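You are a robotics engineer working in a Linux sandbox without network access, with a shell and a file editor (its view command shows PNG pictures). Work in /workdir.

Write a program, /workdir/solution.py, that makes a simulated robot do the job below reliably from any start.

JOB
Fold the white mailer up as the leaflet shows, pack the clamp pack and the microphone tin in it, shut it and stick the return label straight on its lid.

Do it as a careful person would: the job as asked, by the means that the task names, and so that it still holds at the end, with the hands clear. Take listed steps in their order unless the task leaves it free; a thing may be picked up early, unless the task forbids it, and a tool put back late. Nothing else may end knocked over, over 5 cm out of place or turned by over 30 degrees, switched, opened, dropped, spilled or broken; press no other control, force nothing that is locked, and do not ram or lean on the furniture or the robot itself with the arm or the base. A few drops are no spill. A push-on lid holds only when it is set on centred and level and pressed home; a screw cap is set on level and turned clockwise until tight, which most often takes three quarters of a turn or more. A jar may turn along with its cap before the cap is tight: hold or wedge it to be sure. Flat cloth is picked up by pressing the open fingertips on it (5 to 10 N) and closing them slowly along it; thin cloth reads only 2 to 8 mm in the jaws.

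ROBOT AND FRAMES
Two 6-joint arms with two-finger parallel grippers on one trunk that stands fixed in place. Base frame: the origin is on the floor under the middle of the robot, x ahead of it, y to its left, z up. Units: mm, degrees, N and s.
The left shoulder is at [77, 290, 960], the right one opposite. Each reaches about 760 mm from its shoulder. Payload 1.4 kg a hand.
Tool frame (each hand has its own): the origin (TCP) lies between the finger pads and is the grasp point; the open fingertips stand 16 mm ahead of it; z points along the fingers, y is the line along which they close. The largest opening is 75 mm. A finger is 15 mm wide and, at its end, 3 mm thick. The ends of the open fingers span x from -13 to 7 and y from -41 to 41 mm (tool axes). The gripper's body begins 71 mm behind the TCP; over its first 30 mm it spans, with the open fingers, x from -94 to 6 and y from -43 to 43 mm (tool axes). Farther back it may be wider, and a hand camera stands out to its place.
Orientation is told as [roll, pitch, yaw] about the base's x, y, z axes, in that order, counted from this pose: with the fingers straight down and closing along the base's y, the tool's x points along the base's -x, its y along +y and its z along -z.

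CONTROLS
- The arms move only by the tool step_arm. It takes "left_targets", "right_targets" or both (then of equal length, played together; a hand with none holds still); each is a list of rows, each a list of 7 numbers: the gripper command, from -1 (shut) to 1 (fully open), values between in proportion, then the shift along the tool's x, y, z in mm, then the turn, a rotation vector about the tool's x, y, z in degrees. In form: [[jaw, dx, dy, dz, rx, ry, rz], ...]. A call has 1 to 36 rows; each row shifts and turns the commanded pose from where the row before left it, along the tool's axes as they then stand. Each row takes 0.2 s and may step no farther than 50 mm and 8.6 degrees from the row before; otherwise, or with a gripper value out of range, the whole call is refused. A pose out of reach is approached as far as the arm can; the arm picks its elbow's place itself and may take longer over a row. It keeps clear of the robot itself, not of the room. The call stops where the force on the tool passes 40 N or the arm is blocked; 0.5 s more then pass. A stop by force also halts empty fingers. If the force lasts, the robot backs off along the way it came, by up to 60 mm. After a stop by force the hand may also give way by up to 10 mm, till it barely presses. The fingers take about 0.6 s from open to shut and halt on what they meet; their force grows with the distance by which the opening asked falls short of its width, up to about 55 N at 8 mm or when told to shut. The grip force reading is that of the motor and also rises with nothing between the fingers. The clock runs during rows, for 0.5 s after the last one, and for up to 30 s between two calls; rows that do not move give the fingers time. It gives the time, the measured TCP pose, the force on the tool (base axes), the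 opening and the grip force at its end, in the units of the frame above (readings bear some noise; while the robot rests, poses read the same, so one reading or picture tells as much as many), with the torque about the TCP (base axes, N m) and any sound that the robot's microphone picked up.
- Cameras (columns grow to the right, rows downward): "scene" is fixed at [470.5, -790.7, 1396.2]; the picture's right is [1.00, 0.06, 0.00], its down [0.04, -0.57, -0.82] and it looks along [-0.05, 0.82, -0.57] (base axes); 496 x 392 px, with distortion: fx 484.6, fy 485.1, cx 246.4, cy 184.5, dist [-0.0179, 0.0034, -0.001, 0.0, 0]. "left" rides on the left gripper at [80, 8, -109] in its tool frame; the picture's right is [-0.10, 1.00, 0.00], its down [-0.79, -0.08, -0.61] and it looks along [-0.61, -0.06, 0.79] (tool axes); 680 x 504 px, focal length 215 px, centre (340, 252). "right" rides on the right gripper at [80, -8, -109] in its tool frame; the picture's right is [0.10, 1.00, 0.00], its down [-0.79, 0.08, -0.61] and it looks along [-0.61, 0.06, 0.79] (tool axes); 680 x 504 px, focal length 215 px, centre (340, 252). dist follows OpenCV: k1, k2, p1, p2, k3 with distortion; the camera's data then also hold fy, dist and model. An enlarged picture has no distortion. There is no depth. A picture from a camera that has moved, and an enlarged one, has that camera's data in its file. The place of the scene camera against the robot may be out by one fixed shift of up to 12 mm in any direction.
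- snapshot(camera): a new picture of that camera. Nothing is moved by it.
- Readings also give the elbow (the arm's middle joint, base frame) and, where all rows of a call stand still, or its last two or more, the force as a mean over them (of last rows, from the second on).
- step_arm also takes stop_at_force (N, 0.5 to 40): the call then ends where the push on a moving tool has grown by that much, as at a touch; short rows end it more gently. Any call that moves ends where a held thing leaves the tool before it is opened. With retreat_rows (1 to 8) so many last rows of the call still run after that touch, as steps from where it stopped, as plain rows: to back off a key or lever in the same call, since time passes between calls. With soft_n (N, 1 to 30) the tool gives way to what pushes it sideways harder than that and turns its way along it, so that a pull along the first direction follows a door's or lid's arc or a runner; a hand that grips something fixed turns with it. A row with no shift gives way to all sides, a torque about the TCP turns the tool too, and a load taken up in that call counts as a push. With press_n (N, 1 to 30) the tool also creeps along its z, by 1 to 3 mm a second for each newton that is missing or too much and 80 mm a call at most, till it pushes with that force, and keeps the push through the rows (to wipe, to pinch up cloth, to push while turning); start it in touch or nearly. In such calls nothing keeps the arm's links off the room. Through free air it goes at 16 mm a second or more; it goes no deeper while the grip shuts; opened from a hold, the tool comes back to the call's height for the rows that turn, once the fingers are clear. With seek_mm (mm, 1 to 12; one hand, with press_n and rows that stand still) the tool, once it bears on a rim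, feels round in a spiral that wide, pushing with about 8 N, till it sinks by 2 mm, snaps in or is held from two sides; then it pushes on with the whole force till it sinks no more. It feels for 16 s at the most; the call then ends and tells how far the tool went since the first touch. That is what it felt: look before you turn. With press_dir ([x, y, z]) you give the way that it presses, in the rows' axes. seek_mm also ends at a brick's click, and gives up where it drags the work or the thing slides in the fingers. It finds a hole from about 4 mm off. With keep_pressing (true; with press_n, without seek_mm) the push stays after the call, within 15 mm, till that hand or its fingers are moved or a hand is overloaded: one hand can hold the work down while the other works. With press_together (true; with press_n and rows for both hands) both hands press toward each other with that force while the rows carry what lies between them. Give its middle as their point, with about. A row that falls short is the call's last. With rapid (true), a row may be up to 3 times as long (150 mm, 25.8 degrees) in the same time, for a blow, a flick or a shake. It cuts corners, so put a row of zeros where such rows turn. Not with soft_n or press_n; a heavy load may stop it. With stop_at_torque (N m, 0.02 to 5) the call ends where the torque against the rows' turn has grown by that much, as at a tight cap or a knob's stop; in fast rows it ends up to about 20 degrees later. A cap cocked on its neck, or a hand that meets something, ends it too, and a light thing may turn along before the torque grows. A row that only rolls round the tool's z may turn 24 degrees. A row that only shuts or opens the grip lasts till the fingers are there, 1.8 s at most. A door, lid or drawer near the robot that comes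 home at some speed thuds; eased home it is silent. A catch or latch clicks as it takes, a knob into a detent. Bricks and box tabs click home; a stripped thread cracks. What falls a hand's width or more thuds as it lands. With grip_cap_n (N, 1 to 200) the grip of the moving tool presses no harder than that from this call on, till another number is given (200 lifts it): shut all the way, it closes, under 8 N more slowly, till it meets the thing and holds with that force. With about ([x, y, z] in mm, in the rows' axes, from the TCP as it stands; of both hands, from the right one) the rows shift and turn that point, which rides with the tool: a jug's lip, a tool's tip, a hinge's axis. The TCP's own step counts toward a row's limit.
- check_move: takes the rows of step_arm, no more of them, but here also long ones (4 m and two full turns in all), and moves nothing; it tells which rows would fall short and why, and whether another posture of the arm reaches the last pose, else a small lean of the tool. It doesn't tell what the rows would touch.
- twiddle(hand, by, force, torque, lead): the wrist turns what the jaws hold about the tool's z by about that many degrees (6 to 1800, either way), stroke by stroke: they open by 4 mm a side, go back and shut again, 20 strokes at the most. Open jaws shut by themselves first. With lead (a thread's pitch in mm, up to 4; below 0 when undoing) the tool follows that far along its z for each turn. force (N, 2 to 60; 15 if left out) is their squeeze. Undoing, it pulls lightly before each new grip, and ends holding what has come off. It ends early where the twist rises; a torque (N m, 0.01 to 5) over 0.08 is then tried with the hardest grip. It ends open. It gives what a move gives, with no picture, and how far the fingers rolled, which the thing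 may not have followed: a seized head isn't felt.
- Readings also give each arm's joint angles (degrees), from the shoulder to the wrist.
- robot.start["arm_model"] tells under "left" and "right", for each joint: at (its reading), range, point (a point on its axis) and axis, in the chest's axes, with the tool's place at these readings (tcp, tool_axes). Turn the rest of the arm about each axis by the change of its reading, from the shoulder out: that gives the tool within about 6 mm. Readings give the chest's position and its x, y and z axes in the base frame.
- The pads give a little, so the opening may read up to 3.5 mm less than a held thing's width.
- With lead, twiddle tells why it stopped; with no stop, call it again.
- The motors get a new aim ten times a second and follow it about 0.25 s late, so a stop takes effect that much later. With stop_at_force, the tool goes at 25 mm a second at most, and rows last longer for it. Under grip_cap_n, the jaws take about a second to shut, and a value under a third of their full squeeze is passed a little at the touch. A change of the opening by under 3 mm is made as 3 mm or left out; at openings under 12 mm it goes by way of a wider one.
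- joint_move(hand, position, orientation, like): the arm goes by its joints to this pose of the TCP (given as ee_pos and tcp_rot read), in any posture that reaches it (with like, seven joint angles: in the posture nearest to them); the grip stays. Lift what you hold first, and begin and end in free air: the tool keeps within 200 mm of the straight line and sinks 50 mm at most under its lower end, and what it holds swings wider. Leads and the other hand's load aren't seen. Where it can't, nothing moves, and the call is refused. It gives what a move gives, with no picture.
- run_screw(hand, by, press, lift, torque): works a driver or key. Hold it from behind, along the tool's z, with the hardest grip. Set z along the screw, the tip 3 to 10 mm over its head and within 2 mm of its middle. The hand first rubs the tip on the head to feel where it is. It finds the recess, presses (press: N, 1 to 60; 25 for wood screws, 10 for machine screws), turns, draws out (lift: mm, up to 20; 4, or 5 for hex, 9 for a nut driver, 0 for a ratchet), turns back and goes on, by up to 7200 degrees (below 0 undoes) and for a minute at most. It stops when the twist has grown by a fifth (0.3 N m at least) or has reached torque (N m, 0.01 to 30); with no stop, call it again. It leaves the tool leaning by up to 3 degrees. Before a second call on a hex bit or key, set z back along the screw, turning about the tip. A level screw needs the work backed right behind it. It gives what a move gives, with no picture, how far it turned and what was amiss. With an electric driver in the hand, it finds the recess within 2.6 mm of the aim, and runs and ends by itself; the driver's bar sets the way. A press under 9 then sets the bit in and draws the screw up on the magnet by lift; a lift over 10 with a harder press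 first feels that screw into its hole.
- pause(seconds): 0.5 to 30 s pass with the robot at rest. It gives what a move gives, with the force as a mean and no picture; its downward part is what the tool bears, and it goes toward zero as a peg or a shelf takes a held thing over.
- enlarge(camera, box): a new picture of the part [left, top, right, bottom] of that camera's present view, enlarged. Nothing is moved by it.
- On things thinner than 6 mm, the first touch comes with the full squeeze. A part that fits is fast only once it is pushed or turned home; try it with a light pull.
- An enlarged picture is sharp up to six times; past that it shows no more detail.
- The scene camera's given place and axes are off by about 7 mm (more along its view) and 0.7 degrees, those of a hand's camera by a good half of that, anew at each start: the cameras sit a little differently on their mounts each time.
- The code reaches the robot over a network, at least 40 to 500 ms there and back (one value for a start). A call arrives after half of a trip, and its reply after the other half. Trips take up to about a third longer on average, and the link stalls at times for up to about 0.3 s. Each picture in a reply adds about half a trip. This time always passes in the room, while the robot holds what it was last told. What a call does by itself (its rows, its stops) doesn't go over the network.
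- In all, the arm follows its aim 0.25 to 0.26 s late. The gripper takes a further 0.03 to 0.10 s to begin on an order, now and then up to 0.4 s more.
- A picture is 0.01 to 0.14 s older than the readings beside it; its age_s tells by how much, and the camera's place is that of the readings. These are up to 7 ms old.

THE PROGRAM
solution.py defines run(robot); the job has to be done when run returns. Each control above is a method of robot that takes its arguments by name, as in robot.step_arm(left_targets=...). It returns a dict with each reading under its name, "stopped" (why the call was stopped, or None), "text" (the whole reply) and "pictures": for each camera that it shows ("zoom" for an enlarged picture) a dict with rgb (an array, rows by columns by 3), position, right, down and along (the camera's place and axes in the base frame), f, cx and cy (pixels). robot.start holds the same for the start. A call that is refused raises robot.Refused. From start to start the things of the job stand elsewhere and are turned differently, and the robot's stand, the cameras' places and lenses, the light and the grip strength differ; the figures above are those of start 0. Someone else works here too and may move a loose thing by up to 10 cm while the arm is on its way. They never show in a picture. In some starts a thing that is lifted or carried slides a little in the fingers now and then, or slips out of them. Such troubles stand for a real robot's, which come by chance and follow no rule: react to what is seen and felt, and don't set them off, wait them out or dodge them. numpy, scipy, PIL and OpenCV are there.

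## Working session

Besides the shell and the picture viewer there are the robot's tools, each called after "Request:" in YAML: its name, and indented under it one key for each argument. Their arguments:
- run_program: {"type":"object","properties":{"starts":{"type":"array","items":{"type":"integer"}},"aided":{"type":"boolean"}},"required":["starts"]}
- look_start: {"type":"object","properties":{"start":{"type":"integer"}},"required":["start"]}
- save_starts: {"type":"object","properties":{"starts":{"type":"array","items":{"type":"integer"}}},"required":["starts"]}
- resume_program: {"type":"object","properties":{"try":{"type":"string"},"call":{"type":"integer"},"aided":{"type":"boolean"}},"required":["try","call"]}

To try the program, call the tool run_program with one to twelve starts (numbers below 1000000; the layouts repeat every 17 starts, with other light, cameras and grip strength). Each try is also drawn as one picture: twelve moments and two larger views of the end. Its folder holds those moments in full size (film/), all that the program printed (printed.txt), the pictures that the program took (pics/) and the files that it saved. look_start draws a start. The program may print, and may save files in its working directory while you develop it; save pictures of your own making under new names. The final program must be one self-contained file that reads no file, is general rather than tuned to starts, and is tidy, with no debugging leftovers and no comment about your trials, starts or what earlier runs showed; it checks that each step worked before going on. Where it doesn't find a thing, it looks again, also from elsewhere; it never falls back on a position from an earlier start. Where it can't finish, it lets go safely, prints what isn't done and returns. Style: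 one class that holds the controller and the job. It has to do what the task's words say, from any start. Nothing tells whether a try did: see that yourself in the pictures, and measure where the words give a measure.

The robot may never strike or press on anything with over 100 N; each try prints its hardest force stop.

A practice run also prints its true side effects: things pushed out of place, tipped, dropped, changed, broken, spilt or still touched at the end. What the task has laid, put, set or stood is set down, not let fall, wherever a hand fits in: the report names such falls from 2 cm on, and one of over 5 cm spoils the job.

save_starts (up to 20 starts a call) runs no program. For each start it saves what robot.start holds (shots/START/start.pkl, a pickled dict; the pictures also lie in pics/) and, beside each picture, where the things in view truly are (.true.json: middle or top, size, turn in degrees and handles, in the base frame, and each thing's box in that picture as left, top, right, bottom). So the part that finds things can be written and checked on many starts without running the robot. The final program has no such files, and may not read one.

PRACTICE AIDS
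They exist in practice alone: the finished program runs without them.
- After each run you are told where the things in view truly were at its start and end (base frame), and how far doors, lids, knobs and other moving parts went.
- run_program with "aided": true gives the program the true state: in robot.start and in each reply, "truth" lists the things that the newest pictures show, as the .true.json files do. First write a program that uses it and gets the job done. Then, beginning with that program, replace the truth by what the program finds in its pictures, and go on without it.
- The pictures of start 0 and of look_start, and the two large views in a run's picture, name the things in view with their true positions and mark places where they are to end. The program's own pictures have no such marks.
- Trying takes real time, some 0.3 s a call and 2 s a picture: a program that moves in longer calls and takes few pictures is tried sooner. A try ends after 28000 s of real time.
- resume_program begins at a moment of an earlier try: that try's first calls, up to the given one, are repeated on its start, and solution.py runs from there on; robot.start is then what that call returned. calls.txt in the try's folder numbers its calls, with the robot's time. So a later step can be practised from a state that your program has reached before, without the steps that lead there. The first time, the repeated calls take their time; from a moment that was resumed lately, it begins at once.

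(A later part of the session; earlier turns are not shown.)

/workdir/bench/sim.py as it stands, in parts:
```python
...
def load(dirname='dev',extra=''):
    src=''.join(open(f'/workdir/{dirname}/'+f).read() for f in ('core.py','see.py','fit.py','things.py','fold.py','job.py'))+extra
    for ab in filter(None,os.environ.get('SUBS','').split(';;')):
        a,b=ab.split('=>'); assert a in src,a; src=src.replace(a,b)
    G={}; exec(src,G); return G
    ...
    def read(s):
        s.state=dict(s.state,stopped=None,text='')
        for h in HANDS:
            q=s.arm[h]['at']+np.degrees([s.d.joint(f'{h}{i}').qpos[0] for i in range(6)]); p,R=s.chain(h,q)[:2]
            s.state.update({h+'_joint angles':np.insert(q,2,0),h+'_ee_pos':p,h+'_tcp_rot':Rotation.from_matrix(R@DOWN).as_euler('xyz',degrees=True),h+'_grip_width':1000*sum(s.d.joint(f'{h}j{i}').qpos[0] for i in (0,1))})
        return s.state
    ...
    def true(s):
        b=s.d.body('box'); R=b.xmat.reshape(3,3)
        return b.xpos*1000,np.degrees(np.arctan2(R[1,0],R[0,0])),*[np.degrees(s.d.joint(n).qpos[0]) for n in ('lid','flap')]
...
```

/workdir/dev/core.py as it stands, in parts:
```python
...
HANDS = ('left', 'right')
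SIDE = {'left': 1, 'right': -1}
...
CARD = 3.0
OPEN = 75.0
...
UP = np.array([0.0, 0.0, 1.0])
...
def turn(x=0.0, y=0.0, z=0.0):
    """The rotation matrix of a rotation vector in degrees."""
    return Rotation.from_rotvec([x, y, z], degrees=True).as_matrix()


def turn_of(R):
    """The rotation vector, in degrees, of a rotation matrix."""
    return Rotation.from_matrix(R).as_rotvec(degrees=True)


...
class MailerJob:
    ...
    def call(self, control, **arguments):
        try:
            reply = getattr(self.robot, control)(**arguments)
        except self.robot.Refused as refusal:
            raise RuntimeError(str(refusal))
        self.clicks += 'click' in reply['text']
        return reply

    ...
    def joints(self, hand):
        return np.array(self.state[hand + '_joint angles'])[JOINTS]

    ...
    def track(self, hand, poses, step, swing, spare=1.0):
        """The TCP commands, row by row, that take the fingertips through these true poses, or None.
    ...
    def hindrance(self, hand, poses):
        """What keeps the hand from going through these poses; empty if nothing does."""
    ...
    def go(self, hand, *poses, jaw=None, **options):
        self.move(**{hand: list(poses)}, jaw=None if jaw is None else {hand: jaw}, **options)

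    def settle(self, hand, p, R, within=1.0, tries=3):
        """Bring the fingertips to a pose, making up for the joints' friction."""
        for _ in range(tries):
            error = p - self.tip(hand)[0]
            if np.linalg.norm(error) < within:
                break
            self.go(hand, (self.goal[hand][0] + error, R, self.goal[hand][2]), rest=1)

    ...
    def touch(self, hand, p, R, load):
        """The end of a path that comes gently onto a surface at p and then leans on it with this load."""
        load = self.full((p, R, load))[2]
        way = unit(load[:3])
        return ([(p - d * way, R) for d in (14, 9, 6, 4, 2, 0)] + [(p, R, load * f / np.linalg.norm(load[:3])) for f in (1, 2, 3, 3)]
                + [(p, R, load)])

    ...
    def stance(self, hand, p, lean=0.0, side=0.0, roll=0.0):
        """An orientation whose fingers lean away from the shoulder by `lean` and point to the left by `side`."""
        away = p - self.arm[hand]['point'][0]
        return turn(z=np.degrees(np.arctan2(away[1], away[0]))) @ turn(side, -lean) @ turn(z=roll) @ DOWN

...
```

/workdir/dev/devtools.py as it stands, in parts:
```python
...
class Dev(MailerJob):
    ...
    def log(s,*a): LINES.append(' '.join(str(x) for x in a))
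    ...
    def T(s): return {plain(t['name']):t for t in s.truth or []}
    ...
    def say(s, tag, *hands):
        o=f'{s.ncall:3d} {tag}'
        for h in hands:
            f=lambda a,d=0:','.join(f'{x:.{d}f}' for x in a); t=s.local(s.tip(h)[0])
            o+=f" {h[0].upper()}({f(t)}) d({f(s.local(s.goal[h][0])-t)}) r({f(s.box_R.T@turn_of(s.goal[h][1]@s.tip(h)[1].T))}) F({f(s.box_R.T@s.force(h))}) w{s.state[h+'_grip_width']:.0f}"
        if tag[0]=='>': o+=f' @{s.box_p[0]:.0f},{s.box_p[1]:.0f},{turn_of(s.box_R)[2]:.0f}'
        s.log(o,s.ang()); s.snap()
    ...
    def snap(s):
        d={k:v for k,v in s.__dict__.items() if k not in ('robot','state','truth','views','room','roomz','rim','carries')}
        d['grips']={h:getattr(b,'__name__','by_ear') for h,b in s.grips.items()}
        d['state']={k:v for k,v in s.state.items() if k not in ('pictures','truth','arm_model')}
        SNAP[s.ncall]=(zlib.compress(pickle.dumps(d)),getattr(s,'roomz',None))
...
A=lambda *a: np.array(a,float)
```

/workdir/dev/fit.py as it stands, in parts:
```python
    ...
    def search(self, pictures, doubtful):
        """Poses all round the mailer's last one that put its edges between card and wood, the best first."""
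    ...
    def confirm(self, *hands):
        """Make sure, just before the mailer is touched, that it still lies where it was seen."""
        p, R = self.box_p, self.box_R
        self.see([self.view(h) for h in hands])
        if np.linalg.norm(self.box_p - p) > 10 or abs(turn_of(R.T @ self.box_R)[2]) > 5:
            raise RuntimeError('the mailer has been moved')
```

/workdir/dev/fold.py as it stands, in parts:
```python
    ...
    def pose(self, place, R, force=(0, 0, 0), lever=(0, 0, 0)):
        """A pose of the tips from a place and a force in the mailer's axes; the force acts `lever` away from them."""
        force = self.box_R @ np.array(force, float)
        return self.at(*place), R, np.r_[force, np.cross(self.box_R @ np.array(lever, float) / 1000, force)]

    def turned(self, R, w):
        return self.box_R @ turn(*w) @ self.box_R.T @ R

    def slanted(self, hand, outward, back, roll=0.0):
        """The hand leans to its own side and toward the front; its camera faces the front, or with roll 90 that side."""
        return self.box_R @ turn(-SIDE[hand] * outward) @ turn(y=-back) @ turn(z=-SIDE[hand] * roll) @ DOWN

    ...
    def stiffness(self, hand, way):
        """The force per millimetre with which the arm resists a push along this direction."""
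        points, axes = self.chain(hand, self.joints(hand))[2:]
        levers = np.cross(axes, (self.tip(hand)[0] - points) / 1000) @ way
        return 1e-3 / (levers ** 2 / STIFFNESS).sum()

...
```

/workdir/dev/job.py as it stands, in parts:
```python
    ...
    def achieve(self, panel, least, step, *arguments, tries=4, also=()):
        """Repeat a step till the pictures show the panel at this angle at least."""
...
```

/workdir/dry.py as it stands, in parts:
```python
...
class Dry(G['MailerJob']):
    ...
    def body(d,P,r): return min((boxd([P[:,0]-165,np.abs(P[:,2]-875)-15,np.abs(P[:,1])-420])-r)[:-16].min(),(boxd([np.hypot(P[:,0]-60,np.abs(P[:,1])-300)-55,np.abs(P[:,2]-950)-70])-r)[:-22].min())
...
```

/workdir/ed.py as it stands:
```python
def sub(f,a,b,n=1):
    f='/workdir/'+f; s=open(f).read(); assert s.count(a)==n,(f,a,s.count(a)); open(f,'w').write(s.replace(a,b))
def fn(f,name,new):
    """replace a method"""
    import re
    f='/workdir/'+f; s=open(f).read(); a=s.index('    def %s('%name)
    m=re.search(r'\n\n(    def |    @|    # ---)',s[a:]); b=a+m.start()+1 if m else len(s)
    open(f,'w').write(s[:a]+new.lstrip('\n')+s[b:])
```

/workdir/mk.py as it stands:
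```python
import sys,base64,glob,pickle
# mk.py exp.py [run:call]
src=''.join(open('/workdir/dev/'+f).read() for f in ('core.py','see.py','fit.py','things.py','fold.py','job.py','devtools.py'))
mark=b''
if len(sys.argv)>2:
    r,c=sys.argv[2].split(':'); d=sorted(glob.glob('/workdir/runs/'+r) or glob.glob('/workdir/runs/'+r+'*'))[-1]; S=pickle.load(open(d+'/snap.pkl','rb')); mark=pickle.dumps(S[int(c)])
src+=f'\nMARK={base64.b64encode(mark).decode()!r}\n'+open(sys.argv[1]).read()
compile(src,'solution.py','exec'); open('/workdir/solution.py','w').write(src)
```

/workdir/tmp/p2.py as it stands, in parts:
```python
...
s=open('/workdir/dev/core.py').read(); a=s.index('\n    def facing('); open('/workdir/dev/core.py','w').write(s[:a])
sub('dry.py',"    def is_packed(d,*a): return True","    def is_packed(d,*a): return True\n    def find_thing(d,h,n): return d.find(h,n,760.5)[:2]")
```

```bash
cd /workdir && grep -E 'dodge|pinch|tilt [0-9]|> front' runs/097_start163/lines.txt | head -12 | cut -c1-120; grep -E 'dodge|pinch|tilt [0-9]|> front' runs/097_start169/lines.txt | head -14 | cut -c1-120; sed -n 150,168p runs/107_start203/calls.txt | cut -c1-100
cat > dev/e53.py <<'EOF'
def experiment(s):
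    hand='right'
    def on_heel(R, v, angle, width, press, share=0.9):
        lever = turn(y=angle) @ [width / 2, 0, 0]
        return s.pose([width - 109, v, CARD] - lever, s.turned(R, (0, angle, 0)), -press * UP, share * lever)
    s.log(s.box_p,turn_of(s.box_R),s.stiffness(hand,UP),s.joints(hand)); p0=s.box_p.copy()
    for yaw,v in ((20,-45),(20,-65),(20,-20),(0,-45),(30,-45),(30,-65)):
        s.box_R=turn(z=yaw)
        for lean in (9,14,19,24):
            o=f'yaw{yaw} v{v} lean{lean}:'
            for press in (15,22,26,30):
                h=s.hindrance(hand,[on_heel(s.slanted(hand,lean,0,90),v,-2.3,OPEN,press,0.2)]); m=re.search(r'short by ([\d.]+)',h)
                o+=' %d:%s'%(press,'.' if not h else 'R' if h=='out of reach' else m.group(1) if m else '?')
            s.log(o)
    s.log(h)
EOF
python3 - <<'EOF'
import pickle
S=pickle.load(open('/workdir/runs/107_start203/snap.pkl','rb')); print([c for c in sorted(S) if 150<c<170])
EOF
```

```text
   dodge left 3
   dodge right 3
216 pinch 0.25 30N 15N R(-75,-51,-2) d(3,6,3) r(2,0,-1) F(-2,1,27) w69  |box 7,-1,1 y1 t0
218 tilt 0N R(-47,-46,13) d(-18,1,14) r(0,6,-2) F(-0,-2,27) w37 F=3 |box 7,-1,1 y1 t0
228 > front @341,-22,-1 F=3 |box 2,1,2 y1 t0
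   dodge right 3
238 pinch 0.25 30N 14N R(-77,-49,-1) d(6,4,3) r(1,0,-1) F(-3,2,28) w67 F=4 |box 5,1,1 y1 t0
239 tilt 16N R(-65,-47,19) d(-1,2,7) r(1,2,-2) F(-3,0,26) w53 F=47 |box 7,1,2 y1 t0
249 > front @349,-22,-0  |box 2,1,2 y1 t0
282 > front @350,-22,0 F=95 LFe=-43 RFe=-43 |box 2,-0,1 y0 t0
342 pinched L(78,93,61) d(2,5,-5) r(2,-0,0) F(-2,-1,-0) w2 F=90 LFe=96 RFe=95 LBe=29 Ro=12 Rt=1 |box -1,-6,23 y2 t14
376 pinched R(76,-94,58) d(4,-4,-2) r(-2,-1,-1) F(1,1,-1) w2 F=89 LFe=95 RFe=95 RBe=28 Lo=13 Ro=4 Lt=1 Rt=1 Ri=1 Rw=1 |b
   dodge right 3
185 pinch 0.15 30N 8N R(-74,-46,-0) d(2,1,2) r(1,1,-0) F(-4,0,28) w69  |box 5,2,1 y-0 t0
187 tilt 0N R(-45,-43,10) d(-19,-2,17) r(-1,6,-2) F(-1,-2,26) w28  |box 5,2,1 y-0 t0
199 > front @321,-18,2  |box 2,1,2 y-0 t0
   dodge right 6
210 pinch 0.25 30N 8N R(-64,-49,1) d(-8,4,1) r(1,3,-0) F(1,1,26) w38  |box 3,1,1 y-0 t0
212 tilt 12N R(-40,-45,1) d(-44,-0,15) r(-1,11,-3) F(1,-3,30) w0  |box 2,1,1 y-0 t0
224 > front @322,-17,2  |box 2,0,2 y0 t0
   dodge right 6
235 pinch 0.25 30N 8N R(-64,-47,1) d(-7,2,1) r(1,3,-1) F(0,-1,26) w33  |box 2,0,1 y0 t0
237 tilt 29N R(-44,-43,1) d(-43,-2,14) r(-1,11,-3) F(5,-2,31) w0  |box 2,0,1 y0 t0
249 > front @323,-17,2  |box 3,1,2 y0 t0
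   dodge right 3
261 pinch 0.25 30N 16N R(-77,-49,-2) d(5,4,4) r(1,0,-1) F(-4,-0,27) w68  |box 5,0,1 y0 t0
150 134.1 s step_arm
151 134.2 s snapshot
152 136.7 s step_arm
153 140.1 s snapshot
154 140.2 s snapshot
155 141.0 s check_move
156 141.1 s check_move
157 145.5 s step_arm
158 145.6 s check_move
159 146.6 s step_arm
160 146.7 s enlarge
161 147.0 s check_move
162 147.1 s check_move
163 147.2 s check_move
164 151.6 s step_arm
165 157.5 s step_arm
166 158.7 s step_arm
167 161.1 s step_arm
168 163.5 s step_arm
[152, 154, 157, 159, 160, 164, 165, 166, 167, 168, 169]
```

```bash
cd /workdir && python3 mk.py dev/e53.py 107_start203:160 && echo ok
```

```text
ok
```

Request:
resume_program:
  try: "107_start203"
  call: 160
  aided: true

```text
start 203: the program ran to its end; ended at 155 s after 96 calls; force stops 0; side effects: none; picture: runs/108_start203/film.png
truly, at the start (base frame, mm): white mailer middle [272.0, 2.0, 741.0], turned -67.0 degrees; clamp pack middle [346.0, 419.0, 752.0], turned 162.0 degrees; white mailer inside top [276.0, 4.0, 743.0], turned -67.0 degrees; microphone tin middle [310.0, 330.0, 752.0], turned 158.0 degrees; return label middle [298.0, -301.0, 815.0], turned -88.0 degrees; white mailer front wall middle [199.0, -29.0, 741.0], turned to 0.0 degrees (shut 90.0, open 0.0); loan tray middle [328.0, 375.0, 744.0], turned 158.0 degrees; white mailer right outer wall middle [317.0, -101.0, 741.0], turned to -0.0 degrees (shut 90.0, open 0.0); white mailer back wall middle [346.0, 34.0, 741.0], turned to -0.0 degrees (shut 90.0, open 0.0); white mailer right front ear middle [241.0, -123.0, 741.0], turned to -0.0 degrees (shut 90.0, open 0.0); white mailer right back ear middle [385.0, -60.0, 741.0], turned to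 0.0 degrees (shut 90.0, open 0.0); white mailer right wall top middle [329.0, -130.0, 741.0], turned to -0.0 degrees (shut 90.0, open 0.0); white mailer left outer wall middle [228.0, 105.0, 741.0], turned to -0.0 degrees (shut 90.0, open 0.0); white mailer left front ear middle [159.0, 65.0, 741.0], turned to -0.0 degrees (shut 90.0, open 0.0); white mailer left back ear middle [304.0, 127.0, 741.0], turned to 0.0 degrees (shut 90.0, open 0.0); white mailer right inner wall middle [342.0, -158.0, 741.0], turned to -0.0 degrees (shut 90.0, open 0.0)
truly, at the end (base frame, mm): white mailer middle [332.0, -30.0, 742.0], turned -72.0 degrees; clamp pack middle [346.0, 419.0, 752.0], turned 162.0 degrees; white mailer inside top [336.0, -29.0, 743.0], turned -72.0 degrees; microphone tin middle [310.0, 330.0, 752.0], turned 158.0 degrees; return label middle [298.0, -301.0, 815.0], turned -88.0 degrees; white mailer right front ear middle [289.0, -152.0, 742.0], turned to 0.0 degrees (shut 90.0, open 0.0); white mailer front wall middle [256.0, -55.0, 742.0], turned to 0.0 degrees (shut 90.0, open 0.0); white mailer right outer wall middle [367.0, -136.0, 742.0], turned to -0.0 degrees (shut 90.0, open 0.0); white mailer right wall top middle [377.0, -167.0, 742.0], turned to 0.1 degrees (shut 90.0, open 0.0); white mailer right inner wall middle [387.0, -196.0, 742.0], turned to 0.1 degrees (shut 90.0, open 0.0); white mailer left front ear middle [225.0, 43.0, 742.0], turned to 0.0 degrees (shut 90.0, open 0.0); white mailer right back ear middle [439.0, -103.0, 742.0], turned to 0.0 degrees (shut 90.0, open 0.0); white mailer back wall middle [408.0, -5.0, 742.0], turned to -0.0 degrees (shut 90.0, open 0.0); white mailer left outer wall middle [297.0, 76.0, 742.0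], turned to -0.0 degrees (shut 90.0, open 0.0); label feeder middle [338.0, -299.0, 777.0], turned -88.0 degrees; white mailer left wall top middle [287.0, 107.0, 742.0], turned to 0.0 degrees (shut 90.0, open 0.0)
truly, parts that move: white mailer front wall turns from 90 (shut) to 0 (open) degrees: 0 at the start, 0 to 0 on the way, 0 at the end; white mailer right outer wall turns from 90 (shut) to 0 (open) degrees: -0 at the start, -0 to -0 on the way, -0 at the end; white mailer back wall turns from 90 (shut) to 0 (open) degrees: -0 at the start, -0 to -0 on the way, -0 at the end; white mailer right front ear turns from 90 (shut) to 0 (open) degrees: -0 at the start, -0 to -0 on the way, 0 at the end; white mailer right back ear turns from 90 (shut) to 0 (open) degrees: 0 at the start, 0 to 0 on the way, 0 at the end; white mailer right wall top turns from 90 (shut) to 0 (open) degrees: -0 at the start, -0 to 0.1 on the way, 0.1 at the end; white mailer left outer wall turns from 90 (shut) to 0 (open) degrees: -0 at the start, -0 to -0 on the way, -0 at the end; white mailer left front ear turns from 90 (shut) to 0 (open) degrees: -0 at the start, -0 to -0 on the way, 0 at the end
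```

```bash
cd /workdir && cat runs/108_start203/lines.txt
```

```text
[318.6 -24.8 740. ] [ 0.   0.  19.4] 0.6142226075990636 [ 45.4  14.5 141.    7.3  79.8 -63.5]
yaw20 v-45 lean9: 15:. 22:4.0 26:8.0 30:9.0
yaw20 v-45 lean14: 15:. 22:9.0 26:7.0 30:6.0
yaw20 v-45 lean19: 15:. 22:4.0 26:12.0 30:3.0
yaw20 v-45 lean24: 15:. 22:. 26:10.0 30:13.0
yaw20 v-65 lean9: 15:. 22:. 26:6.0 30:5.0
yaw20 v-65 lean14: 15:. 22:. 26:8.0 30:9.0
yaw20 v-65 lean19: 15:. 22:. 26:11.0 30:3.0
yaw20 v-65 lean24: 15:. 22:. 26:. 30:10.0
yaw20 v-20 lean9: 15:7.0 22:7.0 26:8.0 30:9.0
yaw20 v-20 lean14: 15:8.0 22:5.0 26:7.0 30:12.0
yaw20 v-20 lean19: 15:6.0 22:10.0 26:9.0 30:11.0
yaw20 v-20 lean24: 15:. 22:11.0 26:11.0 30:9.0
yaw0 v-45 lean9: 15:. 22:. 26:8.0 30:9.0
yaw0 v-45 lean14: 15:. 22:3.0 26:7.0 30:10.0
yaw0 v-45 lean19: 15:. 22:10.0 26:9.0 30:11.0
yaw0 v-45 lean24: 15:. 22:4.0 26:10.0 30:12.0
yaw30 v-45 lean9: 15:. 22:6.0 26:6.0 30:8.0
yaw30 v-45 lean14: 15:. 22:. 26:3.0 30:4.0
yaw30 v-45 lean19: 15:. 22:. 26:. 30:5.0
yaw30 v-45 lean24: 15:. 22:. 26:. 30:.
yaw30 v-65 lean9: 15:. 22:. 26:. 30:5.0
yaw30 v-65 lean14: 15:. 22:. 26:. 30:.
yaw30 v-65 lean19: 15:. 22:. 26:. 30:.
yaw30 v-65 lean24: 15:. 22:. 26:. 30:.
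```

```bash
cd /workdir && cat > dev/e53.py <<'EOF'
def experiment(s):
    hand='right'
    def on_heel(R, v, angle, width, press, share=0.9, fx=0):
        lever = turn(y=angle) @ [width / 2, 0, 0]
        return s.pose([width - 109, v, CARD] - lever, s.turned(R, (0, angle, 0)), -press * UP+s.box_R.T@A(fx,0,0), share * lever)
    def single(p):
        aims=s.track(hand,[p],40,8)
        if aims is None: return 'R'
        rows=s.rows([{hand:aims[-1]}],longest=100)[0]; t=s.call('check_move',right_targets=rows[hand])['text']; m=re.search(r'short by ([\d.]+)',t)
        return m.group(1)[:-2] if m else '.'
    s.log(s.hindrance(hand,[on_heel(s.slanted(hand,19,0,90),-45,-2.3,OPEN,30,0.2)]))
    for yaw,v,lean in ((20,-45,19),(0,-45,19),(20,-65,24)):
        s.box_R=turn(z=yaw); R=s.slanted(hand,lean,0,90)
        for fx in (0,2,4,6):
            h=s.hindrance(hand,[on_heel(R,v,-2.3,OPEN,30,0.2,fx)]); m=re.search(r'short by ([\d.]+)',h)
            p,Rc,_=s.track(hand,[on_heel(R,v,-2.3,OPEN,30,0.2,fx)],40,8)[-1]
            s.log(f'yaw{yaw} v{v} lean{lean} fx{fx}:',' '.join(single(on_heel(R,v,-2.3,OPEN,press,0.2,fx)) for press in range(6,35,4)),'| path',m.group(1) if m else h[:20],p,Rc[:,2]*100)
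EOF
python3 mk.py dev/e53.py 107_start203:160 && echo ok
```

```text
ok
```

Request:
resume_program:
  try: "107_start203"
  call: 160
  aided: true

```text
start 203: the program ran to its end; ended at 156 s after 109 calls; force stops 0; side effects: none; picture: runs/109_start203/film.png
truly, at the start (base frame, mm): white mailer middle [272.0, 2.0, 741.0], turned -67.0 degrees; clamp pack middle [346.0, 419.0, 752.0], turned 162.0 degrees; white mailer inside top [276.0, 4.0, 743.0], turned -67.0 degrees; microphone tin middle [310.0, 330.0, 752.0], turned 158.0 degrees; return label middle [298.0, -301.0, 815.0], turned -88.0 degrees; white mailer front wall middle [199.0, -29.0, 741.0], turned to 0.0 degrees (shut 90.0, open 0.0); loan tray middle [328.0, 375.0, 744.0], turned 158.0 degrees; white mailer right outer wall middle [317.0, -101.0, 741.0], turned to -0.0 degrees (shut 90.0, open 0.0); white mailer back wall middle [346.0, 34.0, 741.0], turned to -0.0 degrees (shut 90.0, open 0.0); white mailer right front ear middle [241.0, -123.0, 741.0], turned to -0.0 degrees (shut 90.0, open 0.0); white mailer right back ear middle [385.0, -60.0, 741.0], turned to 0.0 degrees (shut 90.0, open 0.0); white mailer right wall top middle [329.0, -130.0, 741.0], turned to -0.0 degrees (shut 90.0, open 0.0); white mailer left outer wall middle [228.0, 105.0, 741.0], turned to -0.0 degrees (shut 90.0, open 0.0); white mailer left front ear middle [159.0, 65.0, 741.0], turned to -0.0 degrees (shut 90.0, open 0.0); white mailer left back ear middle [304.0, 127.0, 741.0], turned to 0.0 degrees (shut 90.0, open 0.0); white mailer right inner wall middle [342.0, -158.0, 741.0], turned to -0.0 degrees (shut 90.0, open 0.0)
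truly, at the end (base frame, mm): white mailer middle [332.0, -30.0, 742.0], turned -72.0 degrees; clamp pack middle [346.0, 419.0, 752.0], turned 162.0 degrees; white mailer inside top [336.0, -29.0, 743.0], turned -72.0 degrees; microphone tin middle [310.0, 330.0, 752.0], turned 158.0 degrees; return label middle [298.0, -301.0, 815.0], turned -88.0 degrees; white mailer right front ear middle [289.0, -152.0, 742.0], turned to 0.0 degrees (shut 90.0, open 0.0); white mailer front wall middle [256.0, -55.0, 742.0], turned to 0.0 degrees (shut 90.0, open 0.0); white mailer right outer wall middle [367.0, -136.0, 742.0], turned to -0.0 degrees (shut 90.0, open 0.0); white mailer right wall top middle [377.0, -167.0, 742.0], turned to 0.1 degrees (shut 90.0, open 0.0); white mailer right inner wall middle [387.0, -196.0, 742.0], turned to 0.1 degrees (shut 90.0, open 0.0); white mailer left front ear middle [225.0, 43.0, 742.0], turned to 0.0 degrees (shut 90.0, open 0.0); white mailer right back ear middle [439.0, -103.0, 742.0], turned to 0.0 degrees (shut 90.0, open 0.0); white mailer back wall middle [408.0, -5.0, 742.0], turned to -0.0 degrees (shut 90.0, open 0.0); white mailer left outer wall middle [297.0, 76.0, 742.0], turned to -0.0 degrees (shut 90.0, open 0.0); label feeder middle [338.0, -299.0, 777.0], turned -88.0 degrees; white mailer left wall top middle [287.0, 107.0, 742.0], turned to 0.0 degrees (shut 90.0, open 0.0)
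truly, parts that move: white mailer front wall turns from 90 (shut) to 0 (open) degrees: 0 at the start, 0 to 0 on the way, 0 at the end; white mailer right outer wall turns from 90 (shut) to 0 (open) degrees: -0 at the start, -0 to -0 on the way, -0 at the end; white mailer back wall turns from 90 (shut) to 0 (open) degrees: -0 at the start, -0 to -0 on the way, -0 at the end; white mailer right front ear turns from 90 (shut) to 0 (open) degrees: -0 at the start, -0 to -0 on the way, 0 at the end; white mailer right back ear turns from 90 (shut) to 0 (open) degrees: 0 at the start, 0 to 0 on the way, 0 at the end; white mailer right wall top turns from 90 (shut) to 0 (open) degrees: -0 at the start, -0 to 0.1 on the way, 0.1 at the end; white mailer left outer wall turns from 90 (shut) to 0 (open) degrees: -0 at the start, -0 to -0 on the way, -0 at the end; white mailer left front ear turns from 90 (shut) to 0 (open) degrees: -0 at the start, -0 to -0 on the way, 0 at the end
```

```bash
cd /workdir && cat runs/109_start203/lines.txt
```

```text
right hand would fall short: row 3, 4, 5, 6, 7 (row 3: the arm would meet the robot's body; short by 3.0 mm and 1.0 degrees; no clear posture reaches the last pose from here; it does with the tool turned by [-4.0, 14.0, 2.0] degrees about the base axes)
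yaw20 v-45 lean19 fx0: . . . . 9 29 45 59 | path 3.0 [ 226.2 -149.6  725.5] [-19.8   9.9 -97.5]
yaw20 v-45 lean19 fx2: . . . . . . 15 34 | path 8.0 [ 240.7 -143.9  726. ] [-14.5  11.5 -98.3]
yaw20 v-45 lean19 fx4: . . . . . . . . | path  [ 255.3 -138.3  727.3] [ -9.   13.1 -98.7]
yaw20 v-45 lean19 fx6: . . . . . . . . | path  [ 269.9 -132.9  729.5] [ -3.5  14.6 -98.9]
yaw0 v-45 lean19 fx0: . . . 4 29 47 62 74 | path 11.0 [ 202.4 -135.7  724.9] [-10.1   8.5 -99.1]
yaw0 v-45 lean19 fx2: . . . . . 17 40 57 | path 7.0 [ 215.3 -130.   725.4] [ -5.   10.1 -99.4]
yaw0 v-45 lean19 fx4: . . . . . . . 32 | path  [ 228.3 -124.6  726.7] [  0.   11.7 -99.3]
yaw0 v-45 lean19 fx6: . . . . . . . . | path  [ 241.4 -119.2  728.6] [  5.1  13.2 -99. ]
yaw20 v-65 lean24 fx0: . . . . . . 26 51 | path 10.0 [ 232.3 -171.8  725.4] [-22.2  15.4 -96.3]
yaw20 v-65 lean24 fx2: . . . . . . . . | path  [ 248.2 -166.4  725.9] [-16.5  16.9 -97.2]
yaw20 v-65 lean24 fx4: . . . . . . . . | path  [ 264.2 -161.1  727.2] [-10.7  18.3 -97.7]
yaw20 v-65 lean24 fx6: . . . . . . . . | path  [ 280.3 -156.   729.5] [ -4.9  19.8 -97.9]
```

```bash
cd /workdir && cat > tmp/p5.py <<'EOF'
from ed import *
fn('dev/fold.py','prise','''
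    def prise(self, hand):
        """Raise the front wall off the table: one finger, the heel, bears on the base while the other, the toe, lifts the edge.

        Close to the robot the push has to slant forward, or the pose that it is commanded with would meet the robot's body.
        """
        def on_toe(u, angle, force, z=0.0):
            lever = turn(y=angle) @ [-OPEN / 2, 0, 0]
            return self.pose([u, SIDE[hand] * 45, z] - lever, self.turned(R, (0, angle, 0)), force, lever)

        def on_heel(angle, width, press, share=0.9):
            lever = turn(y=angle) @ [width / 2, 0, 0]
            force = press * np.array([slant * np.interp(angle, [11, 28], [1, 0]), 0, -1])
            return self.pose([width - 109, SIDE[hand] * 45, CARD] - lever, self.turned(R, (0, angle, 0)), force, share * lever)

        slant = 0.0
        for tilt, lean in product((44, 40, 36), (19, 24, 14, 9)):
            R = self.slanted(hand, lean, 0, 90)
            if not self.hindrance(hand, [on_toe(-116, -8, -4 * UP)]) and not self.hindrance(hand, [on_heel(tilt + 1, 66, 28)]):
                break
        down = self.touch(hand, *on_toe(-116, -8, -4 * UP))
        self.go(hand, on_toe(-116, -8, 0 * UP, 60), down[0], jaw=OPEN, rest=1, grip_cap_n=200)
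        self.settle(hand, *down[0], within=1.5, tries=2)
        self.confirm(hand)
        press = min(30, 98 * self.stiffness(hand, UP))
        while slant < 0.25 and self.hindrance(hand, [on_heel(-2.3, OPEN, press + 2, 0.2)]):
            slant += 0.04
        self.go(hand, *self.touch(hand, *on_toe(-116, -8, -4 * UP))[1:], on_toe(-107, -8, (1, 0, -4)), on_toe(-107, -3, (1, 0, -6)),
                on_heel(-2.3, OPEN, press, 0.2), step=5)
        self.go(hand, jaw=0, rest=2, grip_cap_n=0.43 * press)
        width = self.width(hand)
        self.say('pinch %d %d %.2f %.0fN %.0fN' % (tilt, lean, slant, press, self.state[hand + '_grasp_force']), hand)
        if width < 55:
            raise RuntimeError('the finger has slid over the edge')
        self.go(hand, *[on_heel(a, width, press) for a in np.r_[4, np.linspace(11, tilt, 5)]], swing=8.3)
        self.say('tilt %.0fN' % self.state[hand + '_grasp_force'], hand)
        self.go(hand, (*on_heel(tilt - 5, OPEN, 8), OPEN), jaw=self.width(hand) + 3, grip_cap_n=200, rest=1)
        p, tilted = on_heel(tilt - 6, OPEN, 0)[:2]
        self.go(hand, (p, tilted), (p + 60 * UP, R))
''')
EOF
PYTHONPATH=. python3 tmp/p5.py; cat > dev/e54.py <<'EOF'
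def experiment(s):
    s.achieve('front', 10, s.prise_front, tries=4)
    s.achieve('front', 84, s.raise_front, also=('left front ear', 'right front ear'))
    for hand in HANDS[::-1]:
        s.achieve(hand + ' front ear', 84, s.front_ear, hand)
EOF
python3 mk.py dev/e54.py 107_start203:154 && echo ok
```

```text
ok
```

Request:
resume_program:
  try: "107_start203"
  call: 154
  aided: true

```text
start 203: the program ran to its end; ended at 322 s after 143 calls; force stops 0; side effects: ml box front is still touched; picture: runs/110_start203/film.png
truly, at the start (base frame, mm): white mailer middle [272.0, 2.0, 741.0], turned -67.0 degrees; clamp pack middle [346.0, 419.0, 752.0], turned 162.0 degrees; white mailer inside top [276.0, 4.0, 743.0], turned -67.0 degrees; microphone tin middle [310.0, 330.0, 752.0], turned 158.0 degrees; return label middle [298.0, -301.0, 815.0], turned -88.0 degrees; white mailer front wall middle [199.0, -29.0, 741.0], turned to 0.0 degrees (shut 90.0, open 0.0); loan tray middle [328.0, 375.0, 744.0], turned 158.0 degrees; white mailer right outer wall middle [317.0, -101.0, 741.0], turned to -0.0 degrees (shut 90.0, open 0.0); white mailer back wall middle [346.0, 34.0, 741.0], turned to -0.0 degrees (shut 90.0, open 0.0); white mailer right front ear middle [241.0, -123.0, 741.0], turned to -0.0 degrees (shut 90.0, open 0.0); white mailer right back ear middle [385.0, -60.0, 741.0], turned to 0.0 degrees (shut 90.0, open 0.0); white mailer right wall top middle [329.0, -130.0, 741.0], turned to -0.0 degrees (shut 90.0, open 0.0); white mailer left outer wall middle [228.0, 105.0, 741.0], turned to -0.0 degrees (shut 90.0, open 0.0); white mailer left front ear middle [159.0, 65.0, 741.0], turned to -0.0 degrees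 (shut 90.0, open 0.0); white mailer left back ear middle [304.0, 127.0, 741.0], turned to 0.0 degrees (shut 90.0, open 0.0); white mailer right inner wall middle [342.0, -158.0, 741.0], turned to -0.0 degrees (shut 90.0, open 0.0)
truly, at the end (base frame, mm): white mailer middle [328.0, -10.0, 742.0], turned -91.0 degrees; clamp pack middle [346.0, 419.0, 752.0], turned 162.0 degrees; white mailer inside top [332.0, -10.0, 743.0], turned -91.0 degrees; microphone tin middle [310.0, 330.0, 752.0], turned 158.0 degrees; return label middle [298.0, -301.0, 815.0], turned -88.0 degrees; white mailer right front ear middle [298.0, -87.0, 769.0], turned to 95.6 degrees (shut 90.0, open 0.0); white mailer front wall middle [276.0, -9.0, 770.0], turned to 89.3 degrees (shut 90.0, open 0.0); white mailer right outer wall middle [327.0, -122.0, 742.0], turned to 0.4 degrees (shut 90.0, open 0.0); white mailer right wall top middle [326.0, -154.0, 742.0], turned to 0.1 degrees (shut 90.0, open 0.0); white mailer left front ear middle [300.0, 68.0, 769.0], turned to 95.8 degrees (shut 90.0, open 0.0); white mailer right inner wall middle [326.0, -185.0, 742.0], turned to 0.1 degrees (shut 90.0, open 0.0); white mailer right back ear middle [405.0, -114.0, 742.0], turned to 0.4 degrees (shut 90.0, open 0.0); white mailer back wall middle [408.0, -11.0, 742.0], turned to -0.0 degrees (shut 90.0, open 0.0); white mailer left inner wall middle [331.0, 165.0, 742.0], turned to -0.0 degrees (shut 90.0, open 0.0); white mailer left wall top middle [331.0, 134.0, 742.0], turned to -0.0 degrees (shut 90.0, open 0.0); white mailer left outer wall middle [330.0, 102.0, 742.0], turned to 0.5 degrees (shut 90.0, open 0.0)
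truly, parts that move: white mailer front wall turns from 90 (shut) to 0 (open) degrees: 0 at the start, 0 to 161.8 on the way, 89.3 at the end; white mailer right outer wall turns from 90 (shut) to 0 (open) degrees: -0 at the start, -0 to 0.4 on the way, 0.4 at the end; white mailer back wall turns from 90 (shut) to 0 (open) degrees: -0 at the start, -0 to -0 on the way, -0 at the end; white mailer right front ear turns from 90 (shut) to 0 (open) degrees: -0 at the start, -78.9 to 172 on the way, 95.6 at the end; white mailer right back ear turns from 90 (shut) to 0 (open) degrees: 0 at the start, 0 to 0.4 on the way, 0.4 at the end; white mailer right wall top turns from 90 (shut) to 0 (open) degrees: -0 at the start, -0 to 0.1 on the way, 0.1 at the end; white mailer left outer wall turns from 90 (shut) to 0 (open) degrees: -0 at the start, -0 to 0.9 on the way, 0.5 at the end; white mailer left front ear turns from 90 (shut) to 0 (open) degrees: -0 at the start, -78.9 to 172 on the way, 95.8 at the end
```

```bash
cd /workdir && cut -c1-170 runs/110_start203/lines.txt
```

```text
161   see q0.51 moved 4 err 4,-3,-0 
168 pinch 44 19 0.12 30N 9N R(-78,-48,-1) d(6,3,2) r(1,-1,0) F(-4,1,28) w68  |box 3,-2,1 y-0 t0
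170 tilt 0N R(-67,-48,21) d(2,3,6) r(2,0,-1) F(-3,0,31) w54 F=47 |box 4,-3,2 y-0 t0
182   see q0.46 moved 5 err 2,0,1 F=20/19
182 > front @323,-26,19 F=19 |box 2,0,2 y1 t0
186   see q0.47 moved 2 err 4,-0,1 
   dodge right 3
198 sweep 138 3.6N lag 2 R(-21,-46,37) d(-1,1,-3) r(0,1,0) F(-6,0,3) w0 F=131 |box 4,-2,1 y1 t0
199 flat 6 R(-18,-47,35) d(-3,2,-2) r(1,1,-0) F(-7,-0,3) w0 F=135 LFe=-2 RFe=-2 |box 4,-2,1 y1 t0
200 flat 10 R(-16,-48,32) d(-3,3,-2) r(1,1,0) F(-7,0,6) w0 F=139 LFe=-8 RFe=-8 |box 4,-2,1 y1 t0
201 flat 13 R(-14,-48,29) d(-3,3,-2) r(1,1,0) F(-9,0,10) w0 F=143 LFe=-18 RFe=-18 |box 4,-2,1 y1 t0
202 flat 17 R(-12,-48,26) d(-3,3,-1) r(1,1,0) F(-9,-1,14) w0 F=148 LFe=-29 RFe=-29 |box 4,-2,1 y1 t0
203 flat 20 R(-9,-48,21) d(-5,3,1) r(1,1,0) F(-8,1,14) w0 F=156 LFe=-59 RFe=-59 |box 4,-2,1 y1 t0
204 flat 24 R(-8,-48,16) d(-3,3,1) r(1,1,0) F(-9,0,24) w0 F=161 LFe=-78 RFe=-78 |box 4,-2,1 y1 t0
205 flat 27 R(-9,-48,15) d(-1,3,-2) r(1,0,0) F(-6,1,29) w0 F=162 LFe=-79 RFe=-79 |box 4,-2,1 y1 t0
206 flat R(-9,-48,15) d(-1,3,-2) r(1,0,0) F(-7,1,29) w0 F=162 LFe=-79 RFe=-79 |box 4,-2,1 y1 t0
219   see q0.44 moved 4 err 1,0,1 F=95/95 LFe=-44/-44 RFe=-44/-44
219 > front @325,-26,19 F=95 LFe=-44 RFe=-44 |box 1,0,1 y1 t0
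226   see q0.39 moved 1 err 2,0,1 
229 gripped L(-48,42,37) d(-0,-1,-1) r(0,-0,0) F(-1,2,0) w2 F=96 LFe=-44 RFe=-44 |box 2,0,2 y1 t0
233 carried L(-48,42,37) d(-2,4,-1) r(1,0,0) F(0,0,-0) w2 F=90 LFe=-44 RFe=-44 LBe=1 Lo=1 |box 5,-1,2 y0 t1
235   see q0.49 moved 3 err 3,-3,-0 
247 sweep 180 1.8N lag 5 R(-44,-45,21) d(-5,1,3) r(-0,1,0) F(1,-2,-0) w0 F=83 LFe=-44 RFe=172 Lo=1 |box 4,-1,2 y1 t0
249 sweep 180 2.5N lag 3 R(-46,-45,21) d(-4,1,2) r(0,1,0) F(5,-1,-2) w0 F=83 LFe=-44 RFe=172 Lo=1 |box 3,-2,2 y-0 t0
257   see q0.44 moved 1 err 2,-0,-0 RFe=97/96
257 > right front ear @314,-7,0 F=90 LFe=-44 RFe=96 LBe=1 Lo=1 |box 2,-0,2 y-0 t0
265   see q0.47 moved 0 err 2,-0,-0 
271   see q0.38 moved 1 err 3,-1,-0 
274 gripped R(-50,-41,39) d(-2,-0,-3) r(-0,1,-0) F(1,1,1) w3 F=90 LFe=-44 RFe=96 |box 5,-1,2 y-0 t0
   dodge left 3
287 sweep 180 1.7N lag 6 L(-43,46,20) d(-7,-2,3) r(0,0,-0) F(5,-1,-2) w0 F=82 LFe=172 RFe=96 LBe=1 |box 6,-1,2 y-0 t0
289 sweep 180 2.6N lag 5 L(-44,45,20) d(-6,-1,4) r(0,0,-0) F(4,1,-1) w0 F=82 LFe=172 RFe=96 LBe=1 |box 6,-1,2 y-0 t0
297   see q0.42 moved 3 err 1,-0,0 LFe=98/96
297 > left front ear @317,-6,-0 F=89 LFe=96 RFe=96 |box 1,-0,2 y0 t0
```

```bash
cd /workdir && for r in 107_start187 107_start197; do grep -B7 -A3 'slipped out' runs/$r/lines.txt | cut -c1-140; echo; done; cat > tmp/t10.py <<'EOF'
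exec(open('/workdir/tmp/off.py').read())
import os
for d in sorted(glob.glob('/workdir/runs/09[37]*')+glob.glob('/workdir/runs/1[0-9][0-9]*')):
    run=os.path.basename(d)
    try: s,P,SE,MA=load(run); L=open(d+'/lines.txt').read()
    except Exception as e: continue
    if 'on lid' not in L: continue
    T={}
    for p in P[-4:]: T.update({t['name']:t for t in p['truth'] or []})
    if 'return label' not in T or 'white mailer lid' not in T: print(run,'no truth',list(T)[:5]); continue
    m=T.get('white mailer'); yaw=m['yaw']+90; e=turn(z=-yaw)@(A(*T['return label']['centre'])-A(*T['white mailer lid']['centre']))
    print(run,'L%d'%(int(run.split('start')[1])%17),e,'skew %.1f'%(T['return label']['yaw']-m['yaw']),re.findall('held.*|stance.*',L)[-2:],re.findall(r'laid (R\S+)',L)[-1:])
EOF
python3 tmp/t10.py
```

```text
415   match microphone tin 0.79 err [0.6 0.5 8.5] true yaw -32 tilt 0
   find microphone tin 0.79 [504.  354.  760.5] 12
421   match microphone tin 0.76 err [0.6 0.5 8.5] true yaw -32 tilt 0
   refind 0.76 [0. 0. 0.] 8
424 picked L(140,308,7) d(-2,0,-5) r(-0,1,-0) F(-0,0,3) w47 RFe=90 RBe=90 Ro=90 Rt=79 Ri=100 Lw=1 Rw=1 |box 1,-1,1 y-0 t0
   ! 425 stopped in row 3 (left hand): the held thing left the tool; the commanded pose is now the measured one
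427 carried L(-5,175,49) d(-1,-0,1) r(0,-0,0) F(2,-0,-1) w0 LFe=90 LBe=90 Lo=90 Ro=90 Lt=82 Rt=79 Li=98 Ri=100 Lw=1 Rw=1 |box 1,-1,1 y-0 t0
427 trouble in put_in: the microphone tin has slipped out of the fingers L(-5,175,49) d(-1,-0,1) r(0,-0,0) F(2,-0,-1) w0 R(-12,-210,136) d(1
437   see q0.32 moved 0 err 1,-2,-0 
437   match microphone tin 0.21 err [-155.  -267.4    8. ] true yaw -29 tilt 0
437   match microphone tin 0.17 err [-156.  -288.4    8. ] true yaw -29 tilt 0

479   match microphone tin 0.80 err [-3.   0.4  8.5] true yaw -7 tilt 0
   find microphone tin 0.80 [480.  318.  760.5] 8
483   match microphone tin 0.70 err [-2.9  2.4  8.5] true yaw -7 tilt 0
   refind 0.70 [0. 2. 0.] -9
486 picked L(109,267,8) d(-2,0,-5) r(0,0,0) F(0,-1,1) w47 RFe=90 LBe=89 RBe=89 Lo=90 Ro=90 Rt=80 Ri=99 Lw=-1 Rw=1 |box 2,-2,1 y-0 t0
   ! 487 stopped in row 3 (left hand): the held thing left the tool; the commanded pose is now the measured one
489 carried L(-6,175,49) d(0,0,1) r(0,-0,0) F(2,-0,-0) w0 LFe=90 RFe=90 LBe=89 Lo=90 Ro=90 Lt=81 Rt=80 Li=98 Lw=-1 Rw=1 |box 2,-2,1 y-0 t0
489 trouble in put_in: the microphone tin has slipped out of the fingers L(-6,175,49) d(0,0,1) r(0,-0,0) F(2,-0,-0) w0 R(-15,-207,135) d(-1,
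499   see q0.34 moved 0 err 2,-2,-0 
499   match microphone tin 0.19 err [ -93.6 -293.9    8. ] true yaw -10 tilt 0
499   match microphone tin 0.21 err [-103.8 -254.4    8. ] true yaw -10 tilt 0

093_start138 no truth ['white mailer', 'clamp pack', 'white mailer inside', 'microphone tin', 'return label']
093_start148 L12 [ -32.1 -339.6   19. ] skew -6.0 ['held thing left the tool; the commanded pose is now the measured one', 'held thing left the tool; the commanded pose is now the measured one'] []
093_start149 no truth ['white mailer', 'clamp pack', 'white mailer inside', 'microphone tin', 'return label']
097_start145 no truth ['white mailer', 'clamp pack', 'white mailer inside', 'microphone tin', 'return label']
097_start147 no truth ['white mailer', 'clamp pack', 'white mailer inside', 'microphone tin', 'return label']
097_start157 L4 [  56.8 -241.   -56. ] skew 259.0 ['stance 45 24', 'held 0.36 -70 41.99999999999984 -3.9999999999999463 1'] []
097_start163 L10 [ -24.2 -346.2   20. ] skew 17.0 ['stance 22 32', 'stance 22 32'] []
097_start165 no truth ['white mailer', 'clamp pack', 'white mailer inside', 'microphone tin', 'return label']
097_start169 L16 [ -22.8 -186.1   58. ] skew -78.0 ['stance 38 24', 'held 0.39 -70 31.99999999999985 -7.999999999999968 2'] []
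101_start173 L3 [ -20.3 -119.2   15. ] skew 304.0 ['held 0.17 -40 56 -7 -12', 'held 0.09 0 42 -8 -25'] []
101_start176 no truth ['white mailer', 'clamp pack', 'microphone tin', 'return label', 'loan tray']
101_start177 no truth ['white mailer', 'clamp pack', 'white mailer inside', 'microphone tin', 'return label']
101_start184 no truth ['white mailer', 'clamp pack', 'white mailer inside', 'microphone tin', 'return label']
101_start185 no truth ['white mailer', 'clamp pack', 'white mailer inside', 'microphone tin', 'return label']
107_start187 no truth ['white mailer', 'clamp pack', 'white mailer inside', 'microphone tin', 'return label']
107_start189 no truth ['white mailer', 'clamp pack', 'white mailer inside', 'microphone tin', 'return label']
107_start190 no truth ['white mailer', 'clamp pack', 'white mailer inside', 'microphone tin', 'return label']
107_start191 L4 [-2.  9.  2.] skew 0.0 ['stance 45 8 0', 'held 0.34 -70 30 -5 -2'] ['R(-23,9,69)']
107_start197 no truth ['white mailer', 'clamp pack', 'white mailer inside', 'microphone tin', 'return label']
```

```bash
cd /workdir && sed -i "s/ or 'white mailer lid' not in T//; s/T\['white mailer lid'\]/m/; s/re.findall('held\.\*|stance\.\*',L)/re.findall('held 0.*|stance.*',L)/" tmp/t10.py && python3 tmp/t10.py | grep -v 'skew [0-9-][0-9][0-9]' | cut -c1-200; python3 - <<'EOF'
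import glob,json
f=sorted(glob.glob('/workdir/shots/*/pics/*.true.json'))[0]; print(f)
for t in json.load(open(f)): print({k:v for k,v in t.items() if k not in ('box',)}) if 'label' in t['name'] or 'inside' in t['name'] or t['name']=='white mailer' or 'lid' == t['name'][-3:] else 0
EOF
```

```text
093_start138 L2 [-2.   7.3 57. ] skew 1.0 ['held 0.39 -70 37.99999999999939 -4.999999999999928 -1'] ['R(-30,9,71)']
093_start148 L12 [ -32.1 -339.6   74. ] skew -6.0 [] []
093_start149 L13 [ 1.  -0.1 57. ] skew 1.0 ['held 0.38 -70 38.000000000000014 -7.000000000000005 -1'] ['R(-31,5,74)']
097_start145 L9 [ 1.2  2.9 57. ] skew 0.0 ['stance 45 0', 'held 0.41 -70 35.00000000000001 -4.00000000000008 -1'] ['R(-26,6,71)']
097_start147 L11 [ 0.5  4.  57. ] skew 0.0 ['stance 45 0', 'held 0.40 -70 32.99999999999981 -4.000000000000032 -1'] ['R(-25,8,71)']
097_start163 L10 [ -24.2 -346.2   75. ] skew 17.0 ['stance 22 32', 'stance 22 32'] []
097_start165 L12 [-3.  -0.1 57. ] skew -1.0 ['stance 45 12', 'held 0.44 -70 35.99999999999971 -14.999999999999988 -14'] ['R(-30,9,71)']
101_start176 L6 [ 1.3  5.9 57. ] skew 1.0 ['stance 45 0 0', 'held 0.41 -70 33 -6 -2'] ['R(-23,10,71)']
101_start177 L7 [-0.4  8.1 57. ] skew 1.0 ['stance 45 0 0', 'held 0.40 -70 38 -3 -1'] ['R(-28,8,73)']
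101_start184 L14 [ 5.4  4.5 57. ] skew 1.0 ['stance 45 0 0', 'held 0.40 -70 27 -6 -1'] ['R(-17,8,75)']
101_start185 L15 [ 0.  1. 57.] skew 1.0 ['stance 30 8 10', 'held 0.39 -70 28 -8 -1'] ['R(-21,9,66)']
107_start187 L0 [ 5.2  1.6 57. ] skew 1.0 ['stance 45 0 0', 'held 0.42 -70 33 -2 -1'] ['R(-23,7,71)']
107_start189 L2 [ 0.9  6.9 57. ] skew 2.0 ['stance 45 0 0', 'held 0.40 -70 35 -4 -1'] ['R(-27,9,70)']
107_start190 L3 [ 0.2  9.  57. ] skew 2.0 ['stance 45 0 0', 'held 0.39 -70 31 -8 -2'] ['R(-22,12,70)']
107_start191 L4 [-2.  9. 57.] skew 0.0 ['stance 45 8 0', 'held 0.34 -70 30 -5 -2'] ['R(-23,9,69)']
107_start197 L10 [ 0.  1. 57.] skew 1.0 ['stance 22 0 10', 'held 0.41 -70 32 -3 -1'] ['R(-24,5,72)']
/workdir/shots/0/pics/000_left.true.jsonTraceback (most recent call last):
  File "<stdin>", line 3, in <module>
TypeError: string indices must be integers, not 'str'
```

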